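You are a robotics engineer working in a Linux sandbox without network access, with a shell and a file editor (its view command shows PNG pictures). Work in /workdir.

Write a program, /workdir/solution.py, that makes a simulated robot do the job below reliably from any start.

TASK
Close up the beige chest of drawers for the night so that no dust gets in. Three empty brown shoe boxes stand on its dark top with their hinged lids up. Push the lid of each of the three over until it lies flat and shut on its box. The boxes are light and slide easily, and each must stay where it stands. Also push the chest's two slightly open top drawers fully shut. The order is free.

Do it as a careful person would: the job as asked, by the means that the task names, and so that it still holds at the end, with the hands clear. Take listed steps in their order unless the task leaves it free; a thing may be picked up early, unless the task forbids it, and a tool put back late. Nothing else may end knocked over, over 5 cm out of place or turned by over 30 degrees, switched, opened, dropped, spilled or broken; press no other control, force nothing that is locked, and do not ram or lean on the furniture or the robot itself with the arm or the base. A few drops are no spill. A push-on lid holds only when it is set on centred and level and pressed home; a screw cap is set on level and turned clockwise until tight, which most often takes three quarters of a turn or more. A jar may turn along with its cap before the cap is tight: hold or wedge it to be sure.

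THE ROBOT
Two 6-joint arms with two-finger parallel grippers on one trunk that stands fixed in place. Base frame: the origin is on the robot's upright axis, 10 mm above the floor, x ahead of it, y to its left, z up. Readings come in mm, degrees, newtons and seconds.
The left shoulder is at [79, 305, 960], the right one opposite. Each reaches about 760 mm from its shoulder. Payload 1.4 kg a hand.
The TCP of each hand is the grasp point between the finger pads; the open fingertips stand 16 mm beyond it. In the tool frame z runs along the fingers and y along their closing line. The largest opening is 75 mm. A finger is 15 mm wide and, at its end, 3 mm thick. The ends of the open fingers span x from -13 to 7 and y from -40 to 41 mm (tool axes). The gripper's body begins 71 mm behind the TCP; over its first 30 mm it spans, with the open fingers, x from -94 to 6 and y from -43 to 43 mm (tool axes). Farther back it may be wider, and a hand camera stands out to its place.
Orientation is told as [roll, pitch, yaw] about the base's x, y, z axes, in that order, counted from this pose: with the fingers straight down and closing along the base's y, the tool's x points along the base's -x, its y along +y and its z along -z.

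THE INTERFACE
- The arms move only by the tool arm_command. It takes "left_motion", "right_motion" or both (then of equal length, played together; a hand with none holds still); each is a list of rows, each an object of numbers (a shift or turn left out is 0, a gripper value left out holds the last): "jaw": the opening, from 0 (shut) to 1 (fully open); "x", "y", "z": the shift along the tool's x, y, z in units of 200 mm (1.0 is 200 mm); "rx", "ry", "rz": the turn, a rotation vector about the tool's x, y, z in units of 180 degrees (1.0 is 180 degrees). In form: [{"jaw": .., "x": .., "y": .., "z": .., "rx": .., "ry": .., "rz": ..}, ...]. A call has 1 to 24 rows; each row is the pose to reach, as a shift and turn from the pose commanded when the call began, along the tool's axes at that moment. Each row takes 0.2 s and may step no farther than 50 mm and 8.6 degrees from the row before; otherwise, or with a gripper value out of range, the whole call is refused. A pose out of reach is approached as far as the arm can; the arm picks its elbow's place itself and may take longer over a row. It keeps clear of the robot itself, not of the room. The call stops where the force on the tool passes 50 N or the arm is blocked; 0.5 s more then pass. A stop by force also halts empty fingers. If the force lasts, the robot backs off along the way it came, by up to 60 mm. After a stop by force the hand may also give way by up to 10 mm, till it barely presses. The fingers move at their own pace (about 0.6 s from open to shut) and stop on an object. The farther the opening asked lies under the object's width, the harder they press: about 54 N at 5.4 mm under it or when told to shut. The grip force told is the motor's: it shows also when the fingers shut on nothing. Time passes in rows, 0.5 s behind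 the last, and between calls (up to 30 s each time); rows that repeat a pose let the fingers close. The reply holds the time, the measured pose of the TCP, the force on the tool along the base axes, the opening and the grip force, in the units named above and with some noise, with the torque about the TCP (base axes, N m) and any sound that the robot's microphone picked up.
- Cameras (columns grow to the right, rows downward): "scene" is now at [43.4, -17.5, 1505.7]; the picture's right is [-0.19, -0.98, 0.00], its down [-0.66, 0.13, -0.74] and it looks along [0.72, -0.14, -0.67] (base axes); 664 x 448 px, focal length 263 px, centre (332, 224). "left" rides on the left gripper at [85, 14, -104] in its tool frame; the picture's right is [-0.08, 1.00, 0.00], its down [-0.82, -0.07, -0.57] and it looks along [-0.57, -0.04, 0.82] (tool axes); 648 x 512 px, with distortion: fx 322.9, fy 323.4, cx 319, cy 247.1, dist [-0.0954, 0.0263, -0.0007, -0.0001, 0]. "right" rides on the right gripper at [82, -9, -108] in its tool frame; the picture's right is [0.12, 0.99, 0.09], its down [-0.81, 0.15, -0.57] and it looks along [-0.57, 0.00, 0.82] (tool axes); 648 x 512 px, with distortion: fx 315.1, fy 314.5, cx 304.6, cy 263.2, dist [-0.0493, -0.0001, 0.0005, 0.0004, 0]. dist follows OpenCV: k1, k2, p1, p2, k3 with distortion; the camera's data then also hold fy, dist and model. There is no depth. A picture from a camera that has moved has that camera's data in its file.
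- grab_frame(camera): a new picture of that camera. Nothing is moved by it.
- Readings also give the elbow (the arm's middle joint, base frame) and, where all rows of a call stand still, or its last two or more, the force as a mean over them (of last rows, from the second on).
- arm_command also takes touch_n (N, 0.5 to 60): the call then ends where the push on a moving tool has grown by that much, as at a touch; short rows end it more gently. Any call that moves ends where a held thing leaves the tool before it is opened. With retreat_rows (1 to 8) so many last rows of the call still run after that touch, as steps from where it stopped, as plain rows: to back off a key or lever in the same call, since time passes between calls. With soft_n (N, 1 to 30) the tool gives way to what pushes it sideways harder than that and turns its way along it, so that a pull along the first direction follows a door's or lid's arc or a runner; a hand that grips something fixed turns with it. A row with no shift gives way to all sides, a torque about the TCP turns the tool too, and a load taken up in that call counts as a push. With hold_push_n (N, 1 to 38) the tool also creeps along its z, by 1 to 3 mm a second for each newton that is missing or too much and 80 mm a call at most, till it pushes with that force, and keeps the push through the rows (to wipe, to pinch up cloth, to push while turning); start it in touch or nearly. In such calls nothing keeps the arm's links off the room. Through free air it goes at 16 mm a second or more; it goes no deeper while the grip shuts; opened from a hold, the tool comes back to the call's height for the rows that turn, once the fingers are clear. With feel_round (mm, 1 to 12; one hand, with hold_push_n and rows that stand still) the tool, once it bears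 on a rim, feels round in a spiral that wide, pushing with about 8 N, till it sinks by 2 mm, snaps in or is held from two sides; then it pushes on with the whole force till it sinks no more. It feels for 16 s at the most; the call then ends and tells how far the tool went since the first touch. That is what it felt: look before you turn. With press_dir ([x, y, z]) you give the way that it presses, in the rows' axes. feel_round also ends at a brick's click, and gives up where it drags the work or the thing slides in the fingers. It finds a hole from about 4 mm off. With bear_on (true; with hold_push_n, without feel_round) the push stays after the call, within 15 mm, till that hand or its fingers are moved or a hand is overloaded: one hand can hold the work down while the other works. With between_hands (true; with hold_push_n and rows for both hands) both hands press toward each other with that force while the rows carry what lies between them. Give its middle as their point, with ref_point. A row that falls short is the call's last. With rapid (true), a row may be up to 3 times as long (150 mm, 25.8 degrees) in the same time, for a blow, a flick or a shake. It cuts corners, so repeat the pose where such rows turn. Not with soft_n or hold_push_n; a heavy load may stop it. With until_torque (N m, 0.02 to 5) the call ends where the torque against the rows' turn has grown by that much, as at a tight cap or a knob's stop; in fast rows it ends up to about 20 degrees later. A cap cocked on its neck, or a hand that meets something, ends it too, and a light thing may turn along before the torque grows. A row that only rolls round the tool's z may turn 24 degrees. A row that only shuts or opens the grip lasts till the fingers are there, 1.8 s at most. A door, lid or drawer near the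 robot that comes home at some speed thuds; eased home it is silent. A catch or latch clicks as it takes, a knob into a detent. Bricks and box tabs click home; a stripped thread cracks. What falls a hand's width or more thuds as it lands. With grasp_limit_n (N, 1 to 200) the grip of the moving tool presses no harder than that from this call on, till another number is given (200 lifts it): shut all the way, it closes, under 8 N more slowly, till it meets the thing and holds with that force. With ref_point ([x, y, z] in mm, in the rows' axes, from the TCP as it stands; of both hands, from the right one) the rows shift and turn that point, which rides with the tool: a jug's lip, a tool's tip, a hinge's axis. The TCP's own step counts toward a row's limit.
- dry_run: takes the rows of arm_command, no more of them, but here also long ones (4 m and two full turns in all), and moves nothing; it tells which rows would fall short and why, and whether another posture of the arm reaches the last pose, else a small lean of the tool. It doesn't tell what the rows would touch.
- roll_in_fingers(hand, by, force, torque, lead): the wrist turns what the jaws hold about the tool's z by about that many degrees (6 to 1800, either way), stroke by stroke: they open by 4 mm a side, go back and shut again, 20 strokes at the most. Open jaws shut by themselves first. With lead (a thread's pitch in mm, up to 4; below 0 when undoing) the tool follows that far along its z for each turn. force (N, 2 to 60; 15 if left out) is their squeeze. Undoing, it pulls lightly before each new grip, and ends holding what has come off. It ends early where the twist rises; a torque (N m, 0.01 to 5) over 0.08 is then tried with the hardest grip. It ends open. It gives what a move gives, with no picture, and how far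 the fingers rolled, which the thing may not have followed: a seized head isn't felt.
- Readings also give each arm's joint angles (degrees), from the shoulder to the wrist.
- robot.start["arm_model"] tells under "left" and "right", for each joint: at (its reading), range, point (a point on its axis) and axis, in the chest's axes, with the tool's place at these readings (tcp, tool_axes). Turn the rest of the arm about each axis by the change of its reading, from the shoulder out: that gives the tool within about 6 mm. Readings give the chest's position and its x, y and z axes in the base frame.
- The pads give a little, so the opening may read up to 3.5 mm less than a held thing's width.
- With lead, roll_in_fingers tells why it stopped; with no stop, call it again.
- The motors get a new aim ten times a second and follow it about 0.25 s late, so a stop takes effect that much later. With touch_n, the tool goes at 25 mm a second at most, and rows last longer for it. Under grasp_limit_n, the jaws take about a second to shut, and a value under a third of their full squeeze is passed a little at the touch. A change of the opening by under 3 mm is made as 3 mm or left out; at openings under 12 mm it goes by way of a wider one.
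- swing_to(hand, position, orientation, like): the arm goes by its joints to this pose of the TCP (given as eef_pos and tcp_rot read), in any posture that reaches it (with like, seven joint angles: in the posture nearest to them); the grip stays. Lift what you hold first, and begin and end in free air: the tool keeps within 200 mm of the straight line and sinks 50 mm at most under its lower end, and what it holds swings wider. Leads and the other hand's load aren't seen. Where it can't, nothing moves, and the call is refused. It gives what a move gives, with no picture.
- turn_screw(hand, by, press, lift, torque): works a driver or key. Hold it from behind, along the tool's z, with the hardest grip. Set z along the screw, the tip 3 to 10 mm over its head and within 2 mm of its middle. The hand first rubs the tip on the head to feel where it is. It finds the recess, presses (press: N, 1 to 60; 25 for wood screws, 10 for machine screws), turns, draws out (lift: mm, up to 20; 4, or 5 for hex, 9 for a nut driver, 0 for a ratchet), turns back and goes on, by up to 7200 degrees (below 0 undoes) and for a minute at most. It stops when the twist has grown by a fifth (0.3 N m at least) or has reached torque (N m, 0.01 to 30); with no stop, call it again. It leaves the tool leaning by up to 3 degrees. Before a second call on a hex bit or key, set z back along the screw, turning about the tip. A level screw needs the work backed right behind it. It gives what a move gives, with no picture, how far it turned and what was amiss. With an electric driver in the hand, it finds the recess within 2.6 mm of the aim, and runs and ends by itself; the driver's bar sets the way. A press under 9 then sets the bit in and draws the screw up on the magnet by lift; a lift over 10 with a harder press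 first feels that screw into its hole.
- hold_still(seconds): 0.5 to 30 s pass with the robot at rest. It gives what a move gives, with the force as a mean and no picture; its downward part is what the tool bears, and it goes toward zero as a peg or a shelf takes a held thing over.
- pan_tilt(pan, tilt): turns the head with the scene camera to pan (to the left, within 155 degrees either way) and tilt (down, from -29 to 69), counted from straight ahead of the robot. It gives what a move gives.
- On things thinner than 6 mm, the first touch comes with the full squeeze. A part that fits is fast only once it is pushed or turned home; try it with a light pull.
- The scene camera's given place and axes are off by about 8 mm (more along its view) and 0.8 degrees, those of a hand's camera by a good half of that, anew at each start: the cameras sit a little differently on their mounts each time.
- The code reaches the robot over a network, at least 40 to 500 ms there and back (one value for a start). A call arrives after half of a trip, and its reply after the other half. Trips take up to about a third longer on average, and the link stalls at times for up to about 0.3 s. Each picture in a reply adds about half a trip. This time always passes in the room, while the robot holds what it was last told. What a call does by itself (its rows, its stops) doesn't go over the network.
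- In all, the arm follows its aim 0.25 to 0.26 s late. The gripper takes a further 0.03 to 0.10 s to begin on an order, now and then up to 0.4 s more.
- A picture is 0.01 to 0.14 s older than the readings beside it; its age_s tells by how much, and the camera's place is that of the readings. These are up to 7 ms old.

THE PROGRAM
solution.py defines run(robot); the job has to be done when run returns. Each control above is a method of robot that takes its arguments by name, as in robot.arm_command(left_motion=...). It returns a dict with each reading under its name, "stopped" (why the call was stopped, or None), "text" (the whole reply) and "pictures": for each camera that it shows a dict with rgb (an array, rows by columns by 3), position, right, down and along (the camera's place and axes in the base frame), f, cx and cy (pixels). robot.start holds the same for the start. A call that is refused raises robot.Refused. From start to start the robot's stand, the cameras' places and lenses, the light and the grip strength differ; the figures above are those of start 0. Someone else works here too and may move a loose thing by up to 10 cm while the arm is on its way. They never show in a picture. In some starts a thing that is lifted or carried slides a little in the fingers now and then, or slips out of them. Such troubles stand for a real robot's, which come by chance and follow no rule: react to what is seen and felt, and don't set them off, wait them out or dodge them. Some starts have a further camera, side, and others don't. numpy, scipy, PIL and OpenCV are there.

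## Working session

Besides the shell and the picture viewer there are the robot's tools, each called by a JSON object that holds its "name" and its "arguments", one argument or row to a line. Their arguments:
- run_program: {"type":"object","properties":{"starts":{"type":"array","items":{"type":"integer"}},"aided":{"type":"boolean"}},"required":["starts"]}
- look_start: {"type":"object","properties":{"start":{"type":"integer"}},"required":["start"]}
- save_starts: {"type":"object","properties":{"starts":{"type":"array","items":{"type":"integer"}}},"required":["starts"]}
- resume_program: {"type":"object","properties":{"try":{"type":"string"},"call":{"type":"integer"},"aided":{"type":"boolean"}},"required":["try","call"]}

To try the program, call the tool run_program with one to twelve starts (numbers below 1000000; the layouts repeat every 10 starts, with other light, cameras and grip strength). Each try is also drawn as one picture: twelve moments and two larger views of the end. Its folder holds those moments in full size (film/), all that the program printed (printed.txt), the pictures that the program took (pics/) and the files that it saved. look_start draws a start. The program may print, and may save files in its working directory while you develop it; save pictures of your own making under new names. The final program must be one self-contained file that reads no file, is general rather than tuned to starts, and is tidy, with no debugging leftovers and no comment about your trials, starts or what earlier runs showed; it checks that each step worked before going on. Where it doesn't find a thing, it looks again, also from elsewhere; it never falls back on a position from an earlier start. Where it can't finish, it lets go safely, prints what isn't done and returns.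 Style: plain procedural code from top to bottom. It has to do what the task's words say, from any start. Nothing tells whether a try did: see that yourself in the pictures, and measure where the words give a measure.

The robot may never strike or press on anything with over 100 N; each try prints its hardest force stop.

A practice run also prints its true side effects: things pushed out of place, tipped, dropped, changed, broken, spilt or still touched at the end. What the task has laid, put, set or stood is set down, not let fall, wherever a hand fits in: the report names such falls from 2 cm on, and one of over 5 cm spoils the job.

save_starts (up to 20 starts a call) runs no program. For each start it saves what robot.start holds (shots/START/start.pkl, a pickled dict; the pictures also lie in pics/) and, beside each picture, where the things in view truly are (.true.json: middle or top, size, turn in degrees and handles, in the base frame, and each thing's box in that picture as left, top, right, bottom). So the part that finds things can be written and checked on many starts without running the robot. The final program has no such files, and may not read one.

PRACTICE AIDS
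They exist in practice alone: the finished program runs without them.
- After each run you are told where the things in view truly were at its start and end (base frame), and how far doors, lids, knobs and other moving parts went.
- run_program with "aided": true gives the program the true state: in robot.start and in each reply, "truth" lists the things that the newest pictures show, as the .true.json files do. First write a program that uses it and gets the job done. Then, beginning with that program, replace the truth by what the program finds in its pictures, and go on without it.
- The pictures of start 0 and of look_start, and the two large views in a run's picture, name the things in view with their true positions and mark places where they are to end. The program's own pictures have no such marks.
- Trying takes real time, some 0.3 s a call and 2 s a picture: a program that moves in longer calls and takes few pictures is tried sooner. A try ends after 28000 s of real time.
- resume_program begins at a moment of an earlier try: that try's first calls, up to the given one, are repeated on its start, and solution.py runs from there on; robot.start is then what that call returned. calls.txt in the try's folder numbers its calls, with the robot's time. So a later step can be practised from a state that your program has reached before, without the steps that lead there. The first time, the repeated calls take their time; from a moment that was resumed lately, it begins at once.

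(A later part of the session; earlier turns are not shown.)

```bash
cd /workdir && sed -n 1,420p solution.py
```

```text
"""Shut the chest's two top drawers and the lids of the three shoe boxes on it.

The head camera finds the chest and the boxes by fitting their outlines to its picture. A fingertip pushes
each drawer home. Each lid is pushed over with its edge loose between the fingers, then pressed down flat.
After every step the arms go aside and everything is measured anew; what is still open is tried again.
Lengths are in mm, angles in degrees and forces in newtons.
"""
import copy
import itertools
import re

import cv2
import numpy as np
from scipy.spatial.transform import Rotation

# ---------------------------------------------------------------- geometry

UP = np.array([0.0, 0.0, 1.0])


def turn(axis, degrees):
    """Rotation matrices about base axis 0, 1 or 2, one for each angle given."""
    angle = np.radians(degrees)
    i, j = (axis + 1) % 3, (axis + 2) % 3
    m = np.zeros(np.shape(angle) + (3, 3))
    m[..., axis, axis] = 1
    m[..., i, i] = m[..., j, j] = np.cos(angle)
    m[..., j, i] = np.sin(angle)
    m[..., i, j] = -np.sin(angle)
    return m


def unit(v):
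    return v / np.maximum(np.linalg.norm(v, axis=-1, keepdims=True), 1e-9)


def block(origin, axes, low, high):
    """A cuboid as (middle, axes, half sizes), from two of its corners in the given frame."""
    low, high = np.asarray(low, float), np.asarray(high, float)
    return origin + axes @ (low + high) / 2, axes, np.abs(high - low) / 2


def distance_to(solid, points):
    """Signed distance of points from a cuboid."""
    middle, axes, half = solid
    over = np.abs((points - middle) @ axes) - half
    outside = np.maximum(over, 0)
    deepest = np.maximum(np.maximum(over[..., 0], over[..., 1]), over[..., 2])
    return np.sqrt(np.einsum("...i,...i", outside, outside)) + np.minimum(deepest, 0)


# ---------------------------------------------------------------- the chest and the boxes
#
# The scene is a dict. "chest" holds x, y (on its front, between the two open drawers), yaw and the
# workplace's scale. "drawers" holds how far each of the two stands out, from the left. Each of "boxes"
# holds x, y, yaw, lid angle, height, size factor and the side that its lid falls to (1 left, -1 right).
# "tilt" holds how far the head camera was found to be rolled and pitched from its given axes, and "tipped"
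# the box whose lid has been between the fingers since the last full look, if any.
# The measures below are proportions: all are multiplied by the scale that the camera finds.

X, Y, YAW = 0, 1, 2
SCALE = 3
ANGLE, HEIGHT, SIZE, FALLS = 3, 4, 5, 6

FLOOR = -10.0
CHEST_HEIGHT, CHEST_DEPTH, CHEST_LEFT, CHEST_RIGHT, TOP_SHEET = 1000.0, 950.0, 507.0, -996.0, 5.0
DRAWER_WIDTH, DRAWER_HEIGHT, DRAWER_TOP, DRAWER_BOARD, DRAWER_GAP = 488.0, 222.7, -30.0, 18.5, 2.0
HANDLE_LEVEL, HANDLE_OUT, HANDLE_HALF = -131.0, 29.0, 64.0
BOX_LENGTH, BOX_WIDTH, HINGE_RISE, CARD = 300.0, 201.0, 2.0, 2.5
LID_WIDTH, LID_INSET, LID_BACK, FLAP, FLAP_INSET, FLAP_CARD = 205.0, -1.5, 0.3, 51.0, 1.0, 1.5


def chest_frame(chest):
    """Origin on the top's front edge; x into the chest, y to the left."""
    top = FLOOR + CHEST_HEIGHT * chest[..., SCALE]
    return np.stack([chest[..., X], chest[..., Y], top], -1), turn(2, chest[..., YAW])


def box_frames(chest, box):
    """The hinge's near end, the box's axes (along, across, up), the lid's (along, out, its back) and the scale."""
    size = chest[SCALE] * box[..., SIZE]
    axes = turn(2, box[..., YAW])
    axes[..., 1] *= box[..., FALLS, None]
    level = chest_frame(chest)[0][2] + (box[..., HEIGHT] + HINGE_RISE) * size
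    middle = np.stack([box[..., X], box[..., Y], level], -1)
    hinge = middle - axes @ [BOX_LENGTH / 2, BOX_WIDTH / 2, 0] * size[..., None]
    return hinge, axes, axes @ turn(0, box[..., ANGLE]), size


def with_angle(box, angle):
    box = box.copy()
    box[ANGLE] = angle
    return box


def box_solids(chest, box):
    """Body, lid and flap."""
    hinge, axes, lid, size = box_frames(chest, box)
    corners = size * np.array([[[0, 0, -box[HEIGHT] - HINGE_RISE], [BOX_LENGTH, BOX_WIDTH, -CARD]],
                               [[LID_INSET, 0, LID_BACK - CARD], [BOX_LENGTH - LID_INSET, LID_WIDTH, LID_BACK]],
                               [[FLAP_INSET, LID_WIDTH - FLAP_CARD, -FLAP], [BOX_LENGTH - FLAP_INSET, LID_WIDTH, 0]]])
    return [block(hinge, frame, *pair) for frame, pair in zip((axes, lid, lid), corners)]


def drawer_middle(index):
    return DRAWER_WIDTH * (0.5 - index)


def drawer_solids(chest, index, out):
    """A top drawer that stands out so far, and its handle."""
    origin, axes = chest_frame(chest)
    s = chest[SCALE]
    front = origin + axes @ [-out, drawer_middle(index) * s, 0]
    return [block(front, axes, np.array([0, -DRAWER_WIDTH / 2, DRAWER_TOP - DRAWER_HEIGHT]) * s,
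                  np.array([400, DRAWER_WIDTH / 2, DRAWER_TOP]) * s),
            block(front, axes, np.array([-HANDLE_OUT - 6, -HANDLE_HALF - 6, HANDLE_LEVEL - 6]) * s,
                  np.array([0, HANDLE_HALF + 6, HANDLE_LEVEL + 6]) * s)]


def chest_solids(chest):
    """The carcass, and the room taken by the handles of the lower drawers."""
    corners = np.array([[[0, CHEST_RIGHT, -CHEST_HEIGHT], [CHEST_DEPTH, CHEST_LEFT, 0]],
                        [[-HANDLE_OUT, CHEST_RIGHT, -CHEST_HEIGHT], [0, CHEST_LEFT, HANDLE_LEVEL - DRAWER_HEIGHT]]])
    return [block(*chest_frame(chest), *pair) for pair in corners * chest[SCALE]]


def clutter_solids(scene):
    """The room over the top beside and behind the boxes, where other things may stand."""
    origin, axes = chest_frame(scene["chest"])
    s = scene["chest"][SCALE]
    across = [(np.r_[box[:2], 0] - origin) @ axes[:, 1] for box in scene["boxes"]]
    beside = min(across, default=CHEST_LEFT + 200) - BOX_WIDTH / 2 * s - 45
    return [block(origin, axes, [20, CHEST_RIGHT * s, 0], [CHEST_DEPTH * s, beside, 290 * s]),
            block(origin, axes, [390 * s, CHEST_RIGHT * s, 0], [CHEST_DEPTH * s, CHEST_LEFT * s, 290 * s])]


def scene_solids(scene, boxes=True, without_drawer=None):
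    chest = scene["chest"]
    solids = chest_solids(chest) + clutter_solids(scene)
    for index, out in enumerate([*scene["drawers"], 0]):
        if index != without_drawer:
            solids += drawer_solids(chest, index, out)
    if boxes:
        solids += [solid for box in scene["boxes"] for solid in box_solids(chest, box)]
    return solids


# ---------------------------------------------------------------- the arms
#
# An arm is a dict: its "name", its "side" (1 left, -1 right), the hand's pose last commanded ("aim"), the fingers'
# opening ("gap") and how far the hand was seen to lie from its command ("error"): a shift of the whole arm and a
# turn about the wrist, both in the base axes.

FINGERS_DOWN = np.diag([-1.0, 1.0, -1.0])
FINGERS_AHEAD = turn(1, 90.0)
UPPER_ARM = 264.0
FOREARM = np.array([245.0, 0.0, 60.0])
WRIST_LINK = 74.0
WRIST_TO_TCP = np.array([44.0, 0.0, 166.3])
JOINT_LOW = np.array([-140.0, -88.0, 2.0, -88.0, -88.0, -118.0])
JOINT_HIGH = np.array([140.0, 118.0, 175.0, 88.0, 88.0, 118.0])
STRAIGHTEST_ELBOW = 30.0
TIP = np.array([-3.0, 0.0, 10.0])
TIP_RADIUS = 7.0

# Balls (x, y, z, radius in the tool frame) that cover the shut fingers, and the hand with its camera.
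FINGER_BALLS = np.array([[*TIP, TIP_RADIUS], [-6, 0, -8, 10], [-10, 0, -28, 15], [-28, 0, -32, 12],
                         [-16, 0, -52, 23], [-45, 0, -56, 22]])
HAND_BALLS = np.array([[-72, 0, -72, 22], [-18, 24, -88, 28], [-18, -24, -88, 28], [-70, 24, -88, 28],
                       [-70, -24, -88, 28], [-44, 0, -125, 34], [-80, 0, -115, 24], [-44, 0, -166, 38],
                       [15, 0, -125, 15], [50, 0, -122, 17], [93, 0, -118, 26]])
TOOL_BALLS = np.vstack([FINGER_BALLS, HAND_BALLS])
BALL_RADII = np.r_[TOOL_BALLS[:, 3], 44, 44, 38, 38, 38, 48, 38, 38, 38]
FINGERS = slice(0, len(FINGER_BALLS))
TOOL = slice(0, len(TOOL_BALLS))
BEHIND_FINGERS = slice(len(FINGER_BALLS), None)
TRUNK = [block(np.zeros(3), np.eye(3), [-70, -410, 850], [152, 410, 893]),
         block(np.zeros(3), np.eye(3), [-70, -28, 890], [-12, 28, 1500]),
         block(np.zeros(3), np.eye(3), [-130, -110, 1440], [70, 110, 1620])]


def shoulder_axis(arm):
    return np.array([60.0, 300.0 * arm["side"], 960.0]) + arm["error"][:3]


def rest_joints(arm):
    """The arm turned out to its side, clear of the work and of the head camera's view."""
    return np.array([88.0 * arm["side"], -10.0, 105.0, 70.0, 0.0, 0.0])


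def forward(arm, q):
    """TCP, tool axes and the middles of the arm's balls, for joint angles q (..., 6)."""
    q = np.moveaxis(np.asarray(q, float), -1, 0)
    axes = turn(2, q[0])
    shoulder = shoulder_axis(arm) + axes[..., 0] * 20
    axes = axes @ turn(1, q[1])
    elbow = shoulder + axes[..., 2] * UPPER_ARM
    axes = axes @ turn(1, q[2] - 90)
    forearm = [elbow + axes @ [x, 0, 55] for x in (180, 115, 50)]
    bend = elbow + axes @ FOREARM
    axes = axes @ turn(1, q[3])
    wrist = bend + axes[..., 0] * WRIST_LINK
    links = [wrist + axes[..., 2] * 55, bend, *forearm]
    links += [shoulder + (elbow - shoulder) * t for t in (1, 0.75, 0.5, 0.25)]
    axes = axes @ turn(2, q[4]) @ turn(0, q[5]) @ FINGERS_AHEAD
    tcp = wrist + axes @ WRIST_TO_TCP
    tool = tcp[..., None, :] + TOOL_BALLS[:, :3] @ np.swapaxes(axes, -1, -2)
    return tcp, axes, np.concatenate([tool, np.stack(links, -2)], -2)


def inverse(arm, tcp, axes):
    """Elbow-up joint angles for TCP poses. A pose out of reach gives a straight elbow."""
    wrist = tcp - axes @ WRIST_TO_TCP - shoulder_axis(arm)
    swing = np.arctan2(wrist[..., 1], wrist[..., 0])
    m = turn(2, -np.degrees(swing)) @ axes @ FINGERS_AHEAD.T
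    pitch = np.arctan2(-m[..., 2, 0], m[..., 0, 0])
    out = np.hypot(wrist[..., 0], wrist[..., 1]) - 20 - WRIST_LINK * np.cos(pitch)
    high = wrist[..., 2] + WRIST_LINK * np.sin(pitch)
    a, b, c = UPPER_ARM, np.linalg.norm(FOREARM), np.hypot(out, high)
    lift = np.arctan2(out, high) - np.arccos(np.clip((a * a + c * c - b * b) / (2 * a * c), -1, 1))
    elbow = np.arccos(np.clip((c * c - a * a - b * b) / (2 * a * b), -1, 1)) + np.arctan2(FOREARM[2], FOREARM[0])
    return np.degrees(np.stack([swing, lift, elbow, pitch - lift - elbow + np.pi / 2,
                                np.arcsin(np.clip(m[..., 1, 0], -1, 1)),
                                np.arctan2(-m[..., 1, 2], m[..., 1, 1])], -1))


def joint_room(q):
    """Degrees left to the nearest joint end, to a stretched elbow or to the wrist lying over the shoulder."""
    lift, fore, pitch = np.radians([q[..., 1], q[..., 1] + q[..., 2] - 90, q[..., 1:4].sum(-1) - 90])
    wrist_out = (20 + UPPER_ARM * np.sin(lift) + FOREARM[0] * np.cos(fore) + FOREARM[2] * np.sin(fore)
                 + WRIST_LINK * np.cos(pitch))
    ends = np.minimum(q - JOINT_LOW, JOINT_HIGH - q).min(-1)
    return np.minimum(ends, np.minimum(q[..., 2] - STRAIGHTEST_ELBOW, (wrist_out - 70) / 4))


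def room_to(solids, balls, part=slice(None)):
    """The least gap between that part of the arm and any of the solids."""
    room = np.full(balls.shape[:-2], 1000.0)
    for solid in solids:
        room = np.minimum(room, (distance_to(solid, balls[..., part, :]) - BALL_RADII[part]).min(-1))
    return room


def room_to_self(arm, balls):
    """The least gap to the robot's own body, to its other arm at rest and to the space behind its back."""
    other_arm = block(np.zeros(3), np.diag([1, -arm["side"], 1]), [0, 215, 890], [125, 720, 1340])
    foot = block(shoulder_axis(arm), np.eye(3), [-42, -42, -70], [48, 42, 35])
    apart = np.linalg.norm(balls[..., TOOL, None, :] - balls[..., None, -3:, :], axis=-1)
    upper_arm = (apart - BALL_RADII[TOOL, None] - BALL_RADII[-3:]).min((-1, -2))
    behind = (balls[..., 0] - BALL_RADII).min(-1) + 215
    trunk = room_to(TRUNK + [other_arm], balls - arm["error"][:3], slice(0, -1))
    return np.min([trunk, room_to([foot], balls, TOOL), upper_arm, behind], 0)


def joint_line(a, b, step):
    count = int(np.abs(b - a).max() / step) + 1
    return a + (b - a) * np.linspace(0, 1, count + 1)[:, None]


def plan_way(arm, start, goal, solids, clearance=40):
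    """Joint waypoints from start to goal that keep clear of the solids, or None.

    Two trees of free moves are grown at random from the two ends till they meet.
    """
    def room(q):
        balls = forward(arm, q)[2]
        return np.min([room_to(solids, balls), room_to_self(arm, balls) + 20, joint_room(q) * 10], 0)

    start_room, goal_room = room(start), room(goal)

    def farthest(a, b):
        q = joint_line(a, b, 2.0)
        wanted = np.minimum(start_room - 3 + 0.5 * np.abs(q - start).max(-1),
                            goal_room - 3 + 0.5 * np.abs(q - goal).max(-1))
        free = room(q) >= np.minimum(wanted, clearance)
        return b if free.all() else q[max(free.argmin() - 2, 0)]

    random = np.random.default_rng(0)
    trees = [[start]], [[goal]]
    for scatter in np.r_[0, np.linspace(5, 45, 600)]:
        target = start + (goal - start) * random.random() + scatter * random.normal(size=6)
        for tree in trees[::random.choice([1, -1])]:
            branch = min(tree, key=lambda branch: np.linalg.norm(branch[-1] - target))
            target = farthest(branch[-1], target)
            tree.append(branch + [target])
        if trees[0][-1][-1] is trees[1][-1][-1]:
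            way, ahead = [start], trees[0][-1][1:] + trees[1][-1][::-1]
            while ahead:
                reach = max([0] + [k for k, node in enumerate(ahead) if farthest(way[-1], node) is node])
                way, ahead = way + [ahead[reach]], ahead[reach + 1:]
            return way
    return plan_way(arm, start, goal, solids, clearance / 2) if clearance > 20 else None


# Hand attitudes that a stroke may use: yaw, downward pitch and roll from fingers straight ahead.
ATTITUDES = np.stack(np.meshgrid(np.arange(-70.0, 71, 10), np.arange(-20.0, 61, 8), np.arange(-100.0, 101, 20),
                                 indexing="ij"), -1)
ATTITUDE_AXES = turn(2, ATTITUDES[..., 0]) @ turn(1, ATTITUDES[..., 1]) @ turn(0, ATTITUDES[..., 2]) @ FINGERS_AHEAD


def shortfall(value, wanted, least):
    """0 where value is as large as wanted, 1 at the least allowed, infinite below that."""
    return np.where(value < least, np.inf, (np.maximum(wanted - value, 0) / (wanted - least)) ** 2)


def attitude_costs(arm, station):
    """How poorly each attitude suits one station of a stroke.

    A station holds the fingertip's place (tip), solids to keep well clear of (avoid), solids that only
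    the fingers may come close to (near) and, for a firm push, its direction (push).
    """
    q = inverse(arm, station["tip"] - ATTITUDE_AXES @ TIP, ATTITUDE_AXES)
    cost = shortfall(joint_room(q), 25, 5)
    ok = np.isfinite(cost)
    balls = forward(arm, q[ok])[2]
    tip_room = min(room_to(station["near"], station["tip"][None], slice(0, 1)), 4)
    more = (shortfall(room_to_self(arm, balls), 35, 10)
            + shortfall(room_to(station["avoid"], balls), 40, 10)
            + 2 * shortfall(room_to(station["near"], balls, BEHIND_FINGERS), 30, 8)
            + shortfall(room_to(station["near"], balls, slice(1, FINGERS.stop)) - tip_room, 0, -12))
    if "push" in station:
        for joint, easy_lever in ((balls[:, len(TOOL_BALLS) + 1], 150), (shoulder_axis(arm), 800)):
            more += (np.linalg.norm(np.cross(station["tip"] - joint, station["push"]), axis=-1) / easy_lever) ** 2
    cost[ok] += more
    return cost + 0.05 * (ATTITUDES[..., 2] / 100) ** 2


def plan_stroke(arm, stations):
    """The best run of attitudes along the stations, as (cost, TCP poses); the cost is infinite if none fits."""
    grid = ATTITUDES.shape[:3]
    shifts = np.array(list(np.ndindex(3, 3, 3))) - 1
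    total, came_from = attitude_costs(arm, stations[0]), []
    for station in stations[1:]:
        if not np.isfinite(total).any():
            break
        padded = np.pad(total, 1, constant_values=np.inf)
        options = np.array([padded[tuple(slice(1 + d, 1 + d + n) for d, n in zip(shift, grid))]
                            + np.abs(shift) @ [0.15, 0.1, 0.3] for shift in shifts])
        came_from.append(options.argmin(0))
        total = options.min(0) + attitude_costs(arm, station)
    if not np.isfinite(total).any():
        return np.inf, None
    chosen = [np.unravel_index(total.argmin(), grid)]
    for choice in reversed(came_from):
        chosen.insert(0, tuple(chosen[0] + shifts[choice[chosen[0]]]))
    return total.min(), [(s["tip"] - ATTITUDE_AXES[c] @ TIP, ATTITUDE_AXES[c]) for s, c in zip(stations, chosen)]


JOINT_STIFFNESS = np.array([80.0, 80.0, 80.0, 12.0, 12.0, 10.0])


def pressing(arm, pose, force):
    """The pose to command so that the soft arm, with its fingertip held up at `pose`, presses with this force."""
    q = inverse(arm, *pose)
    tcp, axes, _ = forward(arm, q + np.vstack([np.zeros(6), 0.01 * np.eye(6)]))
    tip = tcp + axes @ TIP
    torque = (tip[1:] - tip[0]) @ force / np.radians(0.01) / 1000
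    return forward(arm, q + np.degrees(torque / JOINT_STIFFNESS))[:2]


# ---------------------------------------------------------------- matching outlines to pictures
#
# An outline is an array of straight lines (..., line, end, xyz) with one kind for each line:
# the first five kinds lie on edges in the picture, the others across patches of a colour.
# A border has its light or brown side on its left.

EDGE, DARK_LINE, LIGHT_LINE, LIGHT_BORDER, BROWN_BORDER, BEIGE, DARK, BROWN, NOT_BROWN = range(9)
DIRECTIONS = 12


def edge_masks(smooth, clear):
    """For each direction, the clear pixels on an edge that runs about that way."""
    dx, dy = [(1000 * cv2.Sobel(smooth, cv2.CV_32F, *order)).astype(np.int16) for order in ((1, 0), (0, 1))]
    edges = clear & (cv2.Canny(dx, dy, 80, 160, L2gradient=True) > 0)
    doubled = ((dx + 1j * dy) ** 2).sum(-1)
    doubled = np.angle(cv2.GaussianBlur(doubled.real, (0, 0), 1) + 1j * cv2.GaussianBlur(doubled.imag, (0, 0), 1))
    return [edges & (np.cos(doubled - 2 * np.pi * k / DIRECTIONS) < -0.87) for k in range(DIRECTIONS)]


def make_view(picture, covers=()):
    """A picture's camera and colours, and each pixel's distance to edges of each direction and to each colour.

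    `covers` are the corners of convex things before the lens; the pixels behind them are left out.
    """
    view = {"place": np.array(picture["position"], float),
            "axes": np.array([picture["right"], picture["down"], picture["along"]], float).T,
            "focal": np.array([picture["f"], picture.get("fy", picture["f"])]),
            "centre": np.array([picture["cx"], picture["cy"]]),
            "dist": picture.get("dist")}
    clear = np.pad(np.ones(np.subtract(picture["rgb"].shape[:2], 6), np.uint8), 3)
    for corners in covers:
        cv2.fillConvexPoly(clear, cv2.convexHull(project(view, corners).astype(np.int32)), 0)
    rgb = np.log(cv2.GaussianBlur(picture["rgb"].astype(np.float32), (0, 0), 0.7) + 60)
    red, green, blue = np.moveaxis(rgb, -1, 0)
    light = rgb.mean(-1)
    colours = np.dstack([light, cv2.GaussianBlur(np.dstack([2 * (red - green), green - blue]), (0, 0), 0.8)])
    smooth = cv2.GaussianBlur(colours, (0, 0), 0.7)
    pale = smooth[light >= np.percentile(light, 70)]
    white = [np.median(pale[:, 0]), *np.percentile(pale[:, 1:], 25, 0)]
    brightness, redness, yellowness = np.moveaxis(smooth - white, -1, 0)
    brown = (redness > 0.14) & (yellowness > -0.06)
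    beige = (brightness > -0.3) & (yellowness > -0.1) & ~brown
    masks = edge_masks(smooth, clear > 0) + [beige, brightness < -0.35, brown, ~brown]
    return {**view, "clear": clear > 0,
            "colours": np.dstack([colours, np.clip(redness / 0.26, 0, 1)]).astype(np.float32),
            "distances": np.array([cv2.distanceTransform((~mask).astype(np.uint8), cv2.DIST_L2, 3) for mask in masks])}


def shifted(view, error, pivot):
    """The view with its camera moved by error[:3] (mm) and turned about a pivot by error[3:] (degrees, base axes)."""
    twist = Rotation.from_rotvec(error[..., 3:], degrees=True).as_matrix()
    return {**view, "place": pivot + twist @ (view["place"] - pivot) + error[..., :3], "axes": twist @ view["axes"]}


def project(view, points):
    """Pixels of points (..., point, xyz)."""
    rays = (points - view["place"][..., None, :]) @ view["axes"]
    flat = rays[..., :2] / np.maximum(rays[..., 2:], 1)
    if view["dist"] is not None:
        k1, k2, p1, p2, k3 = view["dist"]
```

{"name": "run_program", "arguments": {
  "starts": [5000,5111,5222,5333,5444,5555,5666,5777,5888,5999]
}}

```text
start 5000: the program ran to its end; ended at 309 s after 154 calls; force stops 0; side effects: none; picture: runs/040_start5000/film.png
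truly, at the start (base frame, mm): size thirty-five praia box lid middle [575.0, 125.0, 1121.0], turned to 85.2 degrees (shut 0.0, open 165.0); size thirty-seven praia box lid middle [541.0, -208.0, 1137.0], turned to 93.0 degrees (shut 0.0, open 165.0); size thirty-six praia box lid middle [549.0, -139.0, 1122.0], turned to 90.1 degrees (shut 0.0, open 165.0); insole chest second column first drawer middle [534.0, -277.0, 754.0], slid to 55.2 (shut 0.0, open 387.0); insole chest first column first drawer middle [588.0, 169.0, 754.0], slid to 55.2 (shut 0.0, open 387.0); shoe box middle [596.0, 203.0, 961.0], turned 165.0 degrees; lid middle [549.0, -543.0, 1025.0], turned -8.0 degrees; soda crystals tub middle [549.0, -543.0, 968.0], turned -8.0 degrees; shoe box middle [530.0, -302.0, 968.0], turned -7.0 degrees; insole middle [501.0, -385.0, 704.0], turned 176.0 degrees; insole middle [581.0, 281.0, 704.0], turned 174.0 degrees; insole middle [568.0, 171.0, 704.0], turned 172.0 degrees; shoe box middle [560.0, -50.0, 961.0], turned 173.0 degrees
truly, at the end (base frame, mm): size thirty-five praia box lid middle [606.0, 220.0, 1009.0], turned to -0.0 degrees (shut 0.0, open 165.0); size thirty-seven praia box lid middle [535.0, -316.0, 1023.0], turned to -0.0 degrees (shut 0.0, open 165.0); size thirty-six praia box lid middle [567.0, -29.0, 1009.0], turned to -0.0 degrees (shut 0.0, open 165.0); insole chest second column first drawer middle [589.0, -284.0, 754.0], slid to -0.0 (shut 0.0, open 387.0); insole chest first column first drawer middle [642.0, 163.0, 754.0], slid to -0.0 (shut 0.0, open 387.0)
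truly, parts that move: size thirty-five praia box lid turns from 0 (shut) to 165 (open) degrees: 85.2 at the start, -0 to 85.2 on the way, -0 at the end; size thirty-seven praia box lid turns from 0 (shut) to 165 (open) degrees: 93 at the start, -0 to 93 on the way, -0 at the end; size thirty-six praia box lid turns from 0 (shut) to 165 (open) degrees: 90.1 at the start, -0 to 90.1 on the way, -0 at the end; insole chest second column first drawer slides from 0 (shut) to 387 (open) mm: 55.2 at the start, -0 to 55.2 on the way, -0 at the end; insole chest first column first drawer slides from 0 (shut) to 387 (open) mm: 55.2 at the start, -0 to 55.2 on the way, -0 at the end; insole chest first column second drawer slides from 0 (shut) to 387 (open) mm: 0 at the start, 0 to 0 on the way, 0 at the end; insole chest second column second drawer slides from 0 (shut) to 387 (open) mm: 0 at the start, 0 to 0 on the way, 0 at the end; small spray bottle trigger turns from 0 (shut) to 20 (open) degrees: -0 at the start, -0 to -0 on the way, -0 at the end

start 5111: the program ran to its end; ended at 316 s after 158 calls; force stops 0; side effects: none; picture: runs/040_start5111/film.png
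truly, at the start (base frame, mm): size thirty-five praia box lid middle [610.0, 347.0, 1176.0], turned to 97.0 degrees (shut 0.0, open 165.0); size thirty-seven praia box lid middle [581.0, 21.0, 1192.0], turned to 87.6 degrees (shut 0.0, open 165.0); size thirty-six praia box lid middle [569.0, 92.0, 1177.0], turned to 96.0 degrees (shut 0.0, open 165.0); insole chest second column first drawer middle [557.0, -43.0, 796.0], slid to 57.3 (shut 0.0, open 401.0); insole chest first column first drawer middle [612.0, 419.0, 796.0], slid to 57.3 (shut 0.0, open 401.0); shoe box middle [591.0, 195.0, 1010.0], turned 168.0 degrees; shoe box middle [620.0, 453.0, 1010.0], turned 174.0 degrees; soda crystals tub middle [583.0, -324.0, 1018.0], turned 29.0 degrees; lid middle [583.0, -324.0, 1077.0], turned 29.0 degrees; insole middle [578.0, 308.0, 743.0], turned 172.0 degrees; insole chest third column first drawer middle [558.0, -513.0, 796.0], slid to 0.0 (shut 0.0, open 401.0); insole middle [592.0, 422.0, 743.0], turned 172.0 degrees; insole middle [550.0, 73.0, 743.0], turned 174.0 degrees; shoe box middle [564.0, -65.0, 1017.0], turned -11.0 degrees
truly, at the end (base frame, mm): size thirty-five praia box lid middle [621.0, 455.0, 1060.0], turned to -0.0 degrees (shut 0.0, open 165.0); size thirty-seven praia box lid middle [564.0, -70.0, 1075.0], turned to -0.0 degrees (shut 0.0, open 165.0); size thirty-six praia box lid middle [594.0, 212.0, 1060.0], turned to -0.0 degrees (shut 0.0, open 165.0); insole chest second column first drawer middle [614.0, -50.0, 796.0], slid to -0.0 (shut 0.0, open 401.0); insole chest first column first drawer middle [669.0, 413.0, 796.0], slid to -0.0 (shut 0.0, open 401.0); shoe last middle [-346.0, 482.0, 1022.0], turned -97.0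 degrees; shoe last middle [-346.0, 484.0, 1112.0], turned 83.0 degrees; shoe last middle [-346.0, 482.0, 1201.0], turned -97.0 degrees
truly, parts that move: size thirty-five praia box lid turns from 0 (shut) to 165 (open) degrees: 97 at the start, -0 to 97.1 on the way, -0 at the end; size thirty-seven praia box lid turns from 0 (shut) to 165 (open) degrees: 87.6 at the start, -0 to 87.6 on the way, -0 at the end; size thirty-six praia box lid turns from 0 (shut) to 165 (open) degrees: 96 at the start, -0 to 96.1 on the way, -0 at the end; insole chest second column first drawer slides from 0 (shut) to 401 (open) mm: 57.3 at the start, -0 to 57.3 on the way, -0 at the end; insole chest first column first drawer slides from 0 (shut) to 401 (open) mm: 57.3 at the start, -0 to 57.3 on the way, -0 at the end; insole chest third column first drawer slides from 0 (shut) to 401 (open) mm: 0 at the start, 0 to 0 on the way, 0 at the end; insole chest first column second drawer slides from 0 (shut) to 401 (open) mm: 0 at the start, 0 to 0 on the way, 0 at the end; insole chest second column second drawer slides from 0 (shut) to 401 (open) mm: 0 at the start, 0 to 0 on the way, 0 at the end

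start 5222: the program ran to its end; ended at 319 s after 153 calls; force stops 0; side effects: none; picture: runs/040_start5222/film.png
truly, at the start (base frame, mm): size thirty-five praia box lid middle [520.0, 433.0, 1185.0], turned to 97.0 degrees (shut 0.0, open 165.0); size thirty-seven praia box lid middle [552.0, 96.0, 1201.0], turned to 93.0 degrees (shut 0.0, open 165.0); size thirty-six praia box lid middle [552.0, 184.0, 1185.0], turned to 85.3 degrees (shut 0.0, open 165.0); insole chest second column first drawer middle [537.0, 28.0, 803.0], slid to 57.5 (shut 0.0, open 403.0); insole chest first column first drawer middle [517.0, 495.0, 803.0], slid to 57.5 (shut 0.0, open 403.0); shoe box middle [514.0, 540.0, 1018.0], turned -177.0 degrees; water bottle middle [507.0, -216.0, 1068.0], turned -121.0 degrees; lid middle [507.0, -216.0, 1167.0], turned -121.0 degrees; insole middle [496.0, 494.0, 750.0], turned -179.0 degrees; insole middle [492.0, 609.0, 750.0], turned -176.0 degrees; insole chest third column first drawer middle [614.0, -437.0, 803.0], slid to 0.0 (shut 0.0, open 403.0)
truly, at the end (base frame, mm): size thirty-five praia box lid middle [515.0, 543.0, 1068.0], turned to -0.0 degrees (shut 0.0, open 165.0); size thirty-seven praia box lid middle [543.0, -20.0, 1083.0], turned to -0.0 degrees (shut 0.0, open 165.0); size thirty-six praia box lid middle [531.0, 283.0, 1068.0], turned to -0.0 degrees (shut 0.0, open 165.0); insole chest second column first drawer middle [594.0, 30.0, 803.0], slid to -0.0 (shut 0.0, open 403.0); insole chest first column first drawer middle [575.0, 498.0, 803.0], slid to -0.0 (shut 0.0, open 403.0); shoe box middle [516.0, 525.0, 1018.0], turned -177.0 degrees
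truly, parts that move: size thirty-five praia box lid turns from 0 (shut) to 165 (open) degrees: 97 at the start, -0 to 97 on the way, -0 at the end; size thirty-seven praia box lid turns from 0 (shut) to 165 (open) degrees: 93 at the start, -0 to 93.1 on the way, -0 at the end; size thirty-six praia box lid turns from 0 (shut) to 165 (open) degrees: 85.3 at the start, -0 to 85.3 on the way, -0 at the end; insole chest second column first drawer slides from 0 (shut) to 403 (open) mm: 57.5 at the start, -0 to 57.5 on the way, -0 at the end; insole chest first column first drawer slides from 0 (shut) to 403 (open) mm: 57.5 at the start, -0 to 57.5 on the way, -0 at the end; insole chest third column first drawer slides from 0 (shut) to 403 (open) mm: 0 at the start, 0 to 0 on the way, 0 at the end; insole chest first column second drawer slides from 0 (shut) to 403 (open) mm: 0 at the start, 0 to 0 on the way, 0 at the end; insole chest second column second drawer slides from 0 (shut) to 403 (open) mm: 0 at the start, 0 to 0 on the way, 0 at the end

start 5333: the program ran to its end; ended at 349 s after 158 calls; force stops 0; side effects: none; picture: runs/040_start5333/film.png
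truly, at the start (base frame, mm): size thirty-five praia box lid middle [538.0, 368.0, 1185.0], turned to 108.0 degrees (shut 0.0, open 165.0); size thirty-seven praia box lid middle [541.0, 65.0, 1205.0], turned to 93.0 degrees (shut 0.0, open 165.0); size thirty-six praia box lid middle [534.0, 136.0, 1190.0], turned to 89.9 degrees (shut 0.0, open 165.0); insole chest second column first drawer middle [520.0, -5.0, 804.0], slid to 58.0 (shut 0.0, open 406.0); insole chest first column first drawer middle [548.0, 466.0, 804.0], slid to 58.0 (shut 0.0, open 406.0); shoe box middle [544.0, 498.0, 1021.0], turned 177.0 degrees; insole chest third column first drawer middle [550.0, -479.0, 804.0], slid to 0.0 (shut 0.0, open 406.0)
truly, at the end (base frame, mm): size thirty-five praia box lid middle [548.0, 518.0, 1071.0], turned to -0.0 degrees (shut 0.0, open 165.0); size thirty-seven praia box lid middle [529.0, -53.0, 1087.0], turned to -0.0 degrees (shut 0.0, open 165.0); size thirty-six praia box lid middle [536.0, 238.0, 1071.0], turned to -0.0 degrees (shut 0.0, open 165.0); insole chest second column first drawer middle [578.0, -9.0, 804.0], slid to -0.0 (shut 0.0, open 406.0); insole chest first column first drawer middle [606.0, 462.0, 804.0], slid to -0.0 (shut 0.0, open 406.0)
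truly, parts that move: size thirty-five praia box lid turns from 0 (shut) to 165 (open) degrees: 108 at the start, -0 to 108 on the way, -0 at the end; size thirty-seven praia box lid turns from 0 (shut) to 165 (open) degrees: 93 at the start, -0 to 93 on the way, -0 at the end; size thirty-six praia box lid turns from 0 (shut) to 165 (open) degrees: 89.9 at the start, -0 to 89.9 on the way, -0 at the end; insole chest second column first drawer slides from 0 (shut) to 406 (open) mm: 58 at the start, -0 to 58 on the way, -0 at the end; insole chest first column first drawer slides from 0 (shut) to 406 (open) mm: 58 at the start, -0 to 58 on the way, -0 at the end; insole chest third column first drawer slides from 0 (shut) to 406 (open) mm: 0 at the start, 0 to 0 on the way, 0 at the end; insole chest first column second drawer slides from 0 (shut) to 406 (open) mm: 0 at the start, 0 to 0 on the way, 0 at the end; insole chest second column second drawer slides from 0 (shut) to 406 (open) mm: 0 at the start, 0 to 0 on the way, 0 at the end

start 5444: the program ran to its end; ended at 366 s after 163 calls; force stops 0; side effects: none; picture: runs/040_start5444/film.png
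truly, at the start (base frame, mm): size thirty-five praia box lid middle [649.0, 381.0, 1177.0], turned to 90.7 degrees (shut 0.0, open 165.0); size thirty-seven praia box lid middle [622.0, 41.0, 1193.0], turned to 93.0 degrees (shut 0.0, open 165.0); size thirty-six praia box lid middle [636.0, 121.0, 1177.0], turned to 89.3 degrees (shut 0.0, open 165.0); insole chest second column first drawer middle [604.0, -28.0, 794.0], slid to 57.6 (shut 0.0, open 403.0); insole chest first column first drawer middle [650.0, 438.0, 794.0], slid to 57.6 (shut 0.0, open 403.0); insole middle [572.0, -141.0, 741.0], turned 177.0 degrees; insole middle [618.0, 325.0, 741.0], turned 173.0 degrees; shoe box middle [632.0, 213.0, 1009.0], turned -178.0 degrees; insole chest third column first drawer middle [616.0, -500.0, 794.0], slid to 0.0 (shut 0.0, open 403.0); insole middle [629.0, 440.0, 741.0], turned 173.0 degrees; insole middle [595.0, 88.0, 741.0], turned 175.0 degrees; kitchen roll middle [637.0, -393.0, 1068.0], turned -72.0 degrees; shoe box middle [602.0, -56.0, 1017.0], turned -12.0 degrees; shoe box middle [655.0, 475.0, 1009.0], turned 176.0 degrees; insole middle [583.0, -26.0, 741.0], turned 175.0 degrees
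truly, at the end (base frame, mm): size thirty-five praia box lid middle [659.0, 495.0, 1059.0], turned to -0.0 degrees (shut 0.0, open 165.0); size thirty-seven praia box lid middle [601.0, -80.0, 1075.0], turned to -0.0 degrees (shut 0.0, open 165.0); size thirty-six praia box lid middle [636.0, 234.0, 1059.0], turned to -0.0 degrees (shut 0.0, open 165.0); insole chest second column first drawer middle [661.0, -34.0, 794.0], slid to -0.0 (shut 0.0, open 403.0); insole chest first column first drawer middle [707.0, 433.0, 794.0], slid to -0.0 (shut 0.0, open 403.0); shoe last middle [-315.0, 481.0, 1021.0], turned -96.0 degrees; shoe last middle [-315.0, 483.0, 1112.0], turned 84.0 degrees; shoe last middle [-315.0, 481.0, 1202.0], turned -96.0 degrees
truly, parts that move: size thirty-five praia box lid turns from 0 (shut) to 165 (open) degrees: 90.7 at the start, -0 to 90.7 on the way, -0 at the end; size thirty-seven praia box lid turns from 0 (shut) to 165 (open) degrees: 93 at the start, -0 to 93.4 on the way, -0 at the end; size thirty-six praia box lid turns from 0 (shut) to 165 (open) degrees: 89.3 at the start, -0 to 89.3 on the way, -0 at the end; insole chest second column first drawer slides from 0 (shut) to 403 (open) mm: 57.6 at the start, -0 to 57.6 on the way, -0 at the end; insole chest first column first drawer slides from 0 (shut) to 403 (open) mm: 57.6 at the start, -0 to 57.6 on the way, -0 at the end; insole chest third column first drawer slides from 0 (shut) to 403 (open) mm: 0 at the start, 0 to 0 on the way, 0 at the end; insole chest first column second drawer slides from 0 (shut) to 403 (open) mm: 0 at the start, 0 to 0 on the way, 0 at the end; insole chest second column second drawer slides from 0 (shut) to 403 (open) mm: 0 at the start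, 0 to 0 on the way, 0 at the end

start 5555: the program ran to its end; ended at 324 s after 159 calls; force stops 0; side effects: none; picture: runs/040_start5555/film.png
truly, at the start (base frame, mm): size thirty-five praia box lid middle [577.0, 367.0, 1151.0], turned to 97.0 degrees (shut 0.0, open 165.0); size thirty-seven praia box lid middle [556.0, 67.0, 1165.0], turned to 100.4 degrees (shut 0.0, open 165.0); size thirty-six praia box lid middle [570.0, 135.0, 1151.0], turned to 85.6 degrees (shut 0.0, open 165.0); insole chest second column first drawer middle [557.0, -22.0, 778.0], slid to 56.1 (shut 0.0, open 392.0); insole chest first column first drawer middle [582.0, 433.0, 778.0], slid to 56.1 (shut 0.0, open 392.0); shoe box middle [582.0, 470.0, 988.0], turned 177.0 degrees; shoe box middle [576.0, 216.0, 988.0], turned 176.0 degrees; insole chest third column first drawer middle [587.0, -480.0, 778.0], slid to 0.0 (shut 0.0, open 392.0); lid middle [655.0, -334.0, 1053.0], turned 71.0 degrees; insole middle [562.0, 434.0, 727.0], turned 175.0 degrees
truly, at the end (base frame, mm): size thirty-five praia box lid middle [591.0, 486.0, 1036.0], turned to -0.0 degrees (shut 0.0, open 165.0); size thirty-seven praia box lid middle [563.0, -58.0, 1051.0], turned to -0.0 degrees (shut 0.0, open 165.0); size thirty-six praia box lid middle [580.0, 234.0, 1036.0], turned to -0.0 degrees (shut 0.0, open 165.0); insole chest second column first drawer middle [613.0, -25.0, 778.0], slid to -0.0 (shut 0.0, open 392.0); insole chest first column first drawer middle [638.0, 430.0, 778.0], slid to -0.0 (shut 0.0, open 392.0); shoe last middle [-358.0, 435.0, 1000.0], turned -93.0 degrees; shoe last middle [-357.0, 437.0, 1087.0], turned 87.0 degrees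; shoe last middle [-358.0, 435.0, 1175.0], turned -93.0 degrees
truly, parts that move: size thirty-five praia box lid turns from 0 (shut) to 165 (open) degrees: 97 at the start, -0 to 97 on the way, -0 at the end; size thirty-seven praia box lid turns from 0 (shut) to 165 (open) degrees: 100.4 at the start, -0 to 100.4 on the way, -0 at the end; size thirty-six praia box lid turns from 0 (shut) to 165 (open) degrees: 85.6 at the start, -0 to 85.6 on the way, -0 at the end; insole chest second column first drawer slides from 0 (shut) to 392 (open) mm: 56.1 at the start, -0 to 56.1 on the way, -0 at the end; insole chest first column first drawer slides from 0 (shut) to 392 (open) mm: 56.1 at the start, -0 to 56.1 on the way, -0 at the end; insole chest third column first drawer slides from 0 (shut) to 392 (open) mm: 0 at the start, 0 to 0 on the way, 0 at the end; insole chest first column second drawer slides from 0 (shut) to 392 (open) mm: 0 at the start, 0 to 0 on the way, 0 at the end; insole chest second column second drawer slides from 0 (shut) to 392 (open) mm: 0 at the start, 0 to 0 on the way, 0 at the end

start 5666: the program ran to its end; ended at 342 s after 151 calls; force stops 0; side effects: none; picture: runs/040_start5666/film.png
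truly, at the start (base frame, mm): size thirty-five praia box lid middle [548.0, 464.0, 1143.0], turned to 87.1 degrees (shut 0.0, open 165.0); size thirty-seven praia box lid middle [552.0, 93.0, 1156.0], turned to 79.9 degrees (shut 0.0, open 165.0); size thirty-six praia box lid middle [553.0, 193.0, 1143.0], turned to 85.5 degrees (shut 0.0, open 165.0); insole chest second column first drawer middle [559.0, 55.0, 775.0], slid to 55.4 (shut 0.0, open 388.0); insole chest first column first drawer middle [544.0, 506.0, 775.0], slid to 55.4 (shut 0.0, open 388.0); shoe box middle [542.0, 548.0, 982.0], turned -176.0 degrees; insole chest third column first drawer middle [629.0, -393.0, 775.0], slid to 0.0 (shut 0.0, open 388.0); insole middle [542.0, -56.0, 724.0], turned -175.0 degrees; shoe box middle [551.0, 274.0, 982.0], turned -178.0 degrees; shoe box middle [561.0, 23.0, 989.0], turned 8.0 degrees; insole middle [524.0, 505.0, 724.0], turned -179.0 degrees; insole middle [528.0, 394.0, 724.0], turned -179.0 degrees; insole middle [521.0, 616.0, 724.0], turned -177.0 degrees; insole middle [539.0, 55.0, 724.0], turned -177.0 degrees
truly, at the end (base frame, mm): size thirty-five praia box lid middle [543.0, 545.0, 1030.0], turned to -0.0 degrees (shut 0.0, open 165.0); size thirty-seven praia box lid middle [564.0, 6.0, 1045.0], turned to -0.0 degrees (shut 0.0, open 165.0); size thirty-six praia box lid middle [548.0, 287.0, 1030.0], turned to -0.0 degrees (shut 0.0, open 165.0); insole chest second column first drawer middle [614.0, 57.0, 775.0], slid to -0.0 (shut 0.0, open 388.0); insole chest first column first drawer middle [599.0, 507.0, 775.0], slid to -0.0 (shut 0.0, open 388.0)
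truly, parts that move: size thirty-five praia box lid turns from 0 (shut) to 165 (open) degrees: 87.1 at the start, -0 to 87.1 on the way, -0 at the end; size thirty-seven praia box lid turns from 0 (shut) to 165 (open) degrees: 79.9 at the start, -0 to 79.9 on the way, -0 at the end; size thirty-six praia box lid turns from 0 (shut) to 165 (open) degrees: 85.5 at the start, -0 to 85.5 on the way, -0 at the end; insole chest second column first drawer slides from 0 (shut) to 388 (open) mm: 55.4 at the start, -0 to 55.4 on the way, -0 at the end; insole chest first column first drawer slides from 0 (shut) to 388 (open) mm: 55.4 at the start, -0 to 55.4 on the way, -0 at the end; insole chest third column first drawer slides from 0 (shut) to 388 (open) mm: 0 at the start, 0 to 0 on the way, 0 at the end; insole chest first column second drawer slides from 0 (shut) to 388 (open) mm: 0 at the start, 0 to 0 on the way, 0 at the end; insole chest second column second drawer slides from 0 (shut) to 388 (open) mm: 0 at the start, 0 to 0 on the way, 0 at the end

start 5777: the program ran to its end; ended at 374 s after 153 calls; force stops 0; side effects: none; picture: runs/040_start5777/film.png
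truly, at the start (base frame, mm): size thirty-five praia box lid middle [594.0, -130.0, 1263.0], turned to 91.8 degrees (shut 0.0, open 165.0); size thirty-seven praia box lid middle [583.0, -514.0, 1277.0], turned to 80.1 degrees (shut 0.0, open 165.0); size thirty-six praia box lid middle [600.0, -424.0, 1263.0], turned to 91.1 degrees (shut 0.0, open 165.0); insole chest second column first drawer middle [579.0, -568.0, 854.0], slid to 61.5 (shut 0.0, open 431.0); insole chest first column first drawer middle [593.0, -68.0, 854.0], slid to 61.5 (shut 0.0, open 431.0); shoe box middle [576.0, -592.0, 1091.0], turned -5.0 degrees; shoe box middle [594.0, -323.0, 1083.0], turned -176.0 degrees; insole middle [560.0, -445.0, 797.0], turned 179.0 degrees; insole middle [557.0, -568.0, 797.0], turned 179.0 degrees; insole middle [574.0, 55.0, 797.0], turned 180.0 degrees; shoe box middle [601.0, -27.0, 1083.0], turned 176.0 degrees
truly, at the end (base frame, mm): size thirty-five praia box lid middle [607.0, -8.0, 1137.0], turned to -0.0 degrees (shut 0.0, open 165.0); size thirty-seven praia box lid middle [582.0, -599.0, 1153.0], turned to -0.0 degrees (shut 0.0, open 165.0); size thirty-six praia box lid middle [597.0, -302.0, 1137.0], turned to -0.0 degrees (shut 0.0, open 165.0); insole chest second column first drawer middle [641.0, -570.0, 854.0], slid to -0.0 (shut 0.0, open 431.0); insole chest first column first drawer middle [654.0, -70.0, 854.0], slid to -0.0 (shut 0.0, open 431.0)
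truly, parts that move: size thirty-five praia box lid turns from 0 (shut) to 165 (open) degrees: 91.8 at the start, -0 to 91.8 on the way, -0 at the end; size thirty-seven praia box lid turns from 0 (shut) to 165 (open) degrees: 80.1 at the start, -0 to 80.1 on the way, -0 at the end; size thirty-six praia box lid turns from 0 (shut) to 165 (open) degrees: 91.1 at the start, -0 to 91.1 on the way, -0 at the end; insole chest second column first drawer slides from 0 (shut) to 431 (open) mm: 61.5 at the start, -0 to 61.5 on the way, -0 at the end; insole chest first column first drawer slides from 0 (shut) to 431 (open) mm: 61.5 at the start, -0 to 61.5 on the way, -0 at the end; insole chest first column second drawer slides from 0 (shut) to 431 (open) mm: 0 at the start, 0 to 0 on the way, 0 at the end; insole chest second column second drawer slides from 0 (shut) to 431 (open) mm: 0 at the start, 0 to 0 on the way, 0 at the end

start 5888: the program ran to its end; ended at 365 s after 156 calls; force stops 0; side effects: none; picture: runs/040_start5888/film.png
truly, at the start (base frame, mm): size thirty-five praia box lid middle [659.0, 182.0, 1172.0], turned to 86.0 degrees (shut 0.0, open 165.0); size thirty-seven praia box lid middle [648.0, -153.0, 1186.0], turned to 100.1 degrees (shut 0.0, open 165.0); size thirty-six praia box lid middle [646.0, -102.0, 1172.0], turned to 96.0 degrees (shut 0.0, open 165.0); insole chest second column first drawer middle [652.0, -240.0, 794.0], slid to 56.8 (shut 0.0, open 398.0); insole chest first column first drawer middle [659.0, 222.0, 794.0], slid to 56.8 (shut 0.0, open 398.0); insole middle [630.0, -353.0, 742.0], turned -178.0 degrees; insole middle [632.0, -240.0, 742.0], turned -180.0 degrees; shoe box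 middle [649.0, -265.0, 1014.0], turned 1.0 degrees; insole middle [641.0, 336.0, 742.0], turned -180.0 degrees; shoe box middle [662.0, 266.0, 1006.0], turned 178.0 degrees; insole middle [639.0, 223.0, 742.0], turned 178.0 degrees; insole middle [634.0, -126.0, 742.0], turned -180.0 degrees; insole middle [637.0, 109.0, 742.0], turned 178.0 degrees; water bottle middle [669.0, -498.0, 1056.0], turned -118.0 degrees
truly, at the end (base frame, mm): size thirty-five praia box lid middle [663.0, 287.0, 1056.0], turned to -0.0 degrees (shut 0.0, open 165.0); size thirty-seven praia box lid middle [642.0, -281.0, 1071.0], turned to -0.0 degrees (shut 0.0, open 165.0); size thirty-six praia box lid middle [665.0, 13.0, 1056.0], turned to -0.0 degrees (shut 0.0, open 165.0); insole chest second column first drawer middle [709.0, -241.0, 794.0], slid to -0.0 (shut 0.0, open 398.0); insole chest first column first drawer middle [716.0, 222.0, 794.0], slid to -0.0 (shut 0.0, open 398.0)
truly, parts that move: size thirty-five praia box lid turns from 0 (shut) to 165 (open) degrees: 86 at the start, -0 to 86 on the way, -0 at the end; size thirty-seven praia box lid turns from 0 (shut) to 165 (open) degrees: 100.1 at the start, -0 to 100.1 on the way, -0 at the end; size thirty-six praia box lid turns from 0 (shut) to 165 (open) degrees: 96 at the start, -0 to 96 on the way, -0 at the end; insole chest second column first drawer slides from 0 (shut) to 398 (open) mm: 56.8 at the start, -0 to 56.8 on the way, -0 at the end; insole chest first column first drawer slides from 0 (shut) to 398 (open) mm: 56.8 at the start, -0 to 56.8 on the way, -0 at the end; insole chest first column second drawer slides from 0 (shut) to 398 (open) mm: 0 at the start, 0 to 0 on the way, 0 at the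 end; insole chest second column second drawer slides from 0 (shut) to 398 (open) mm: 0 at the start, 0 to 0 on the way, 0 at the end

start 5999: the program ran to its end; ended at 318 s after 156 calls; force stops 0; side effects: none; picture: runs/040_start5999/film.png
truly, at the start (base frame, mm): size thirty-five praia box lid middle [574.0, 206.0, 1171.0], turned to 89.9 degrees (shut 0.0, open 165.0); size thirty-seven praia box lid middle [572.0, -143.0, 1186.0], turned to 93.0 degrees (shut 0.0, open 165.0); size thirty-six praia box lid middle [584.0, -89.0, 1169.0], turned to 101.8 degrees (shut 0.0, open 165.0); insole chest second column first drawer middle [579.0, -206.0, 789.0], slid to 57.4 (shut 0.0, open 402.0); insole chest first column first drawer middle [575.0, 260.0, 789.0], slid to 57.4 (shut 0.0, open 402.0); insole middle [559.0, -322.0, 736.0], turned -177.0 degrees; shoe box middle [578.0, -241.0, 1011.0], turned 4.0 degrees; insole middle [558.0, -207.0, 736.0], turned -179.0 degrees; shoe box middle [573.0, 299.0, 1003.0], turned -180.0 degrees; insole middle [557.0, -92.0, 736.0], turned -178.0 degrees; insole middle [553.0, 375.0, 736.0], turned -178.0 degrees
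truly, at the end (base frame, mm): size thirty-five praia box lid middle [573.0, 316.0, 1053.0], turned to -0.0 degrees (shut 0.0, open 165.0); size thirty-seven praia box lid middle [582.0, -254.0, 1068.0], turned to -0.0 degrees (shut 0.0, open 165.0); size thirty-six praia box lid middle [582.0, 49.0, 1053.0], turned to -0.0 degrees (shut 0.0, open 165.0); insole chest second column first drawer middle [636.0, -206.0, 789.0], slid to -0.0 (shut 0.0, open 402.0); insole chest first column first drawer middle [632.0, 261.0, 789.0], slid to -0.0 (shut 0.0, open 402.0)
truly, parts that move: size thirty-five praia box lid turns from 0 (shut) to 165 (open) degrees: 89.9 at the start, -0 to 90.1 on the way, -0 at the end; size thirty-seven praia box lid turns from 0 (shut) to 165 (open) degrees: 93 at the start, -0 to 93 on the way, -0 at the end; size thirty-six praia box lid turns from 0 (shut) to 165 (open) degrees: 101.8 at the start, -0 to 101.8 on the way, -0 at the end; insole chest second column first drawer slides from 0 (shut) to 402 (open) mm: 57.4 at the start, -0 to 57.4 on the way, -0 at the end; insole chest first column first drawer slides from 0 (shut) to 402 (open) mm: 57.4 at the start, -0 to 57.4 on the way, -0 at the end; insole chest first column second drawer slides from 0 (shut) to 402 (open) mm: 0 at the start, 0 to 0 on the way, 0 at the end; insole chest second column second drawer slides from 0 (shut) to 402 (open) mm: 0 at the start, 0 to 0 on the way, 0 at the end
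```

```bash
cd /workdir; for d in runs/040_*; do echo "== $d: $(cat $d/printed.txt | tr '\n' '|')"; done; cmp solution.py dev/final_v6.txt && echo same; grep -n "open(\|pickle\|imwrite\|np.load\|np.save" solution.py
```

```text
== runs/040_start5000: 
== runs/040_start5111: 
== runs/040_start5222: 
== runs/040_start5333: 
== runs/040_start5444: 
== runs/040_start5555: 
== runs/040_start5666: 
== runs/040_start5777: 
== runs/040_start5888: 
== runs/040_start5999: 
same
```

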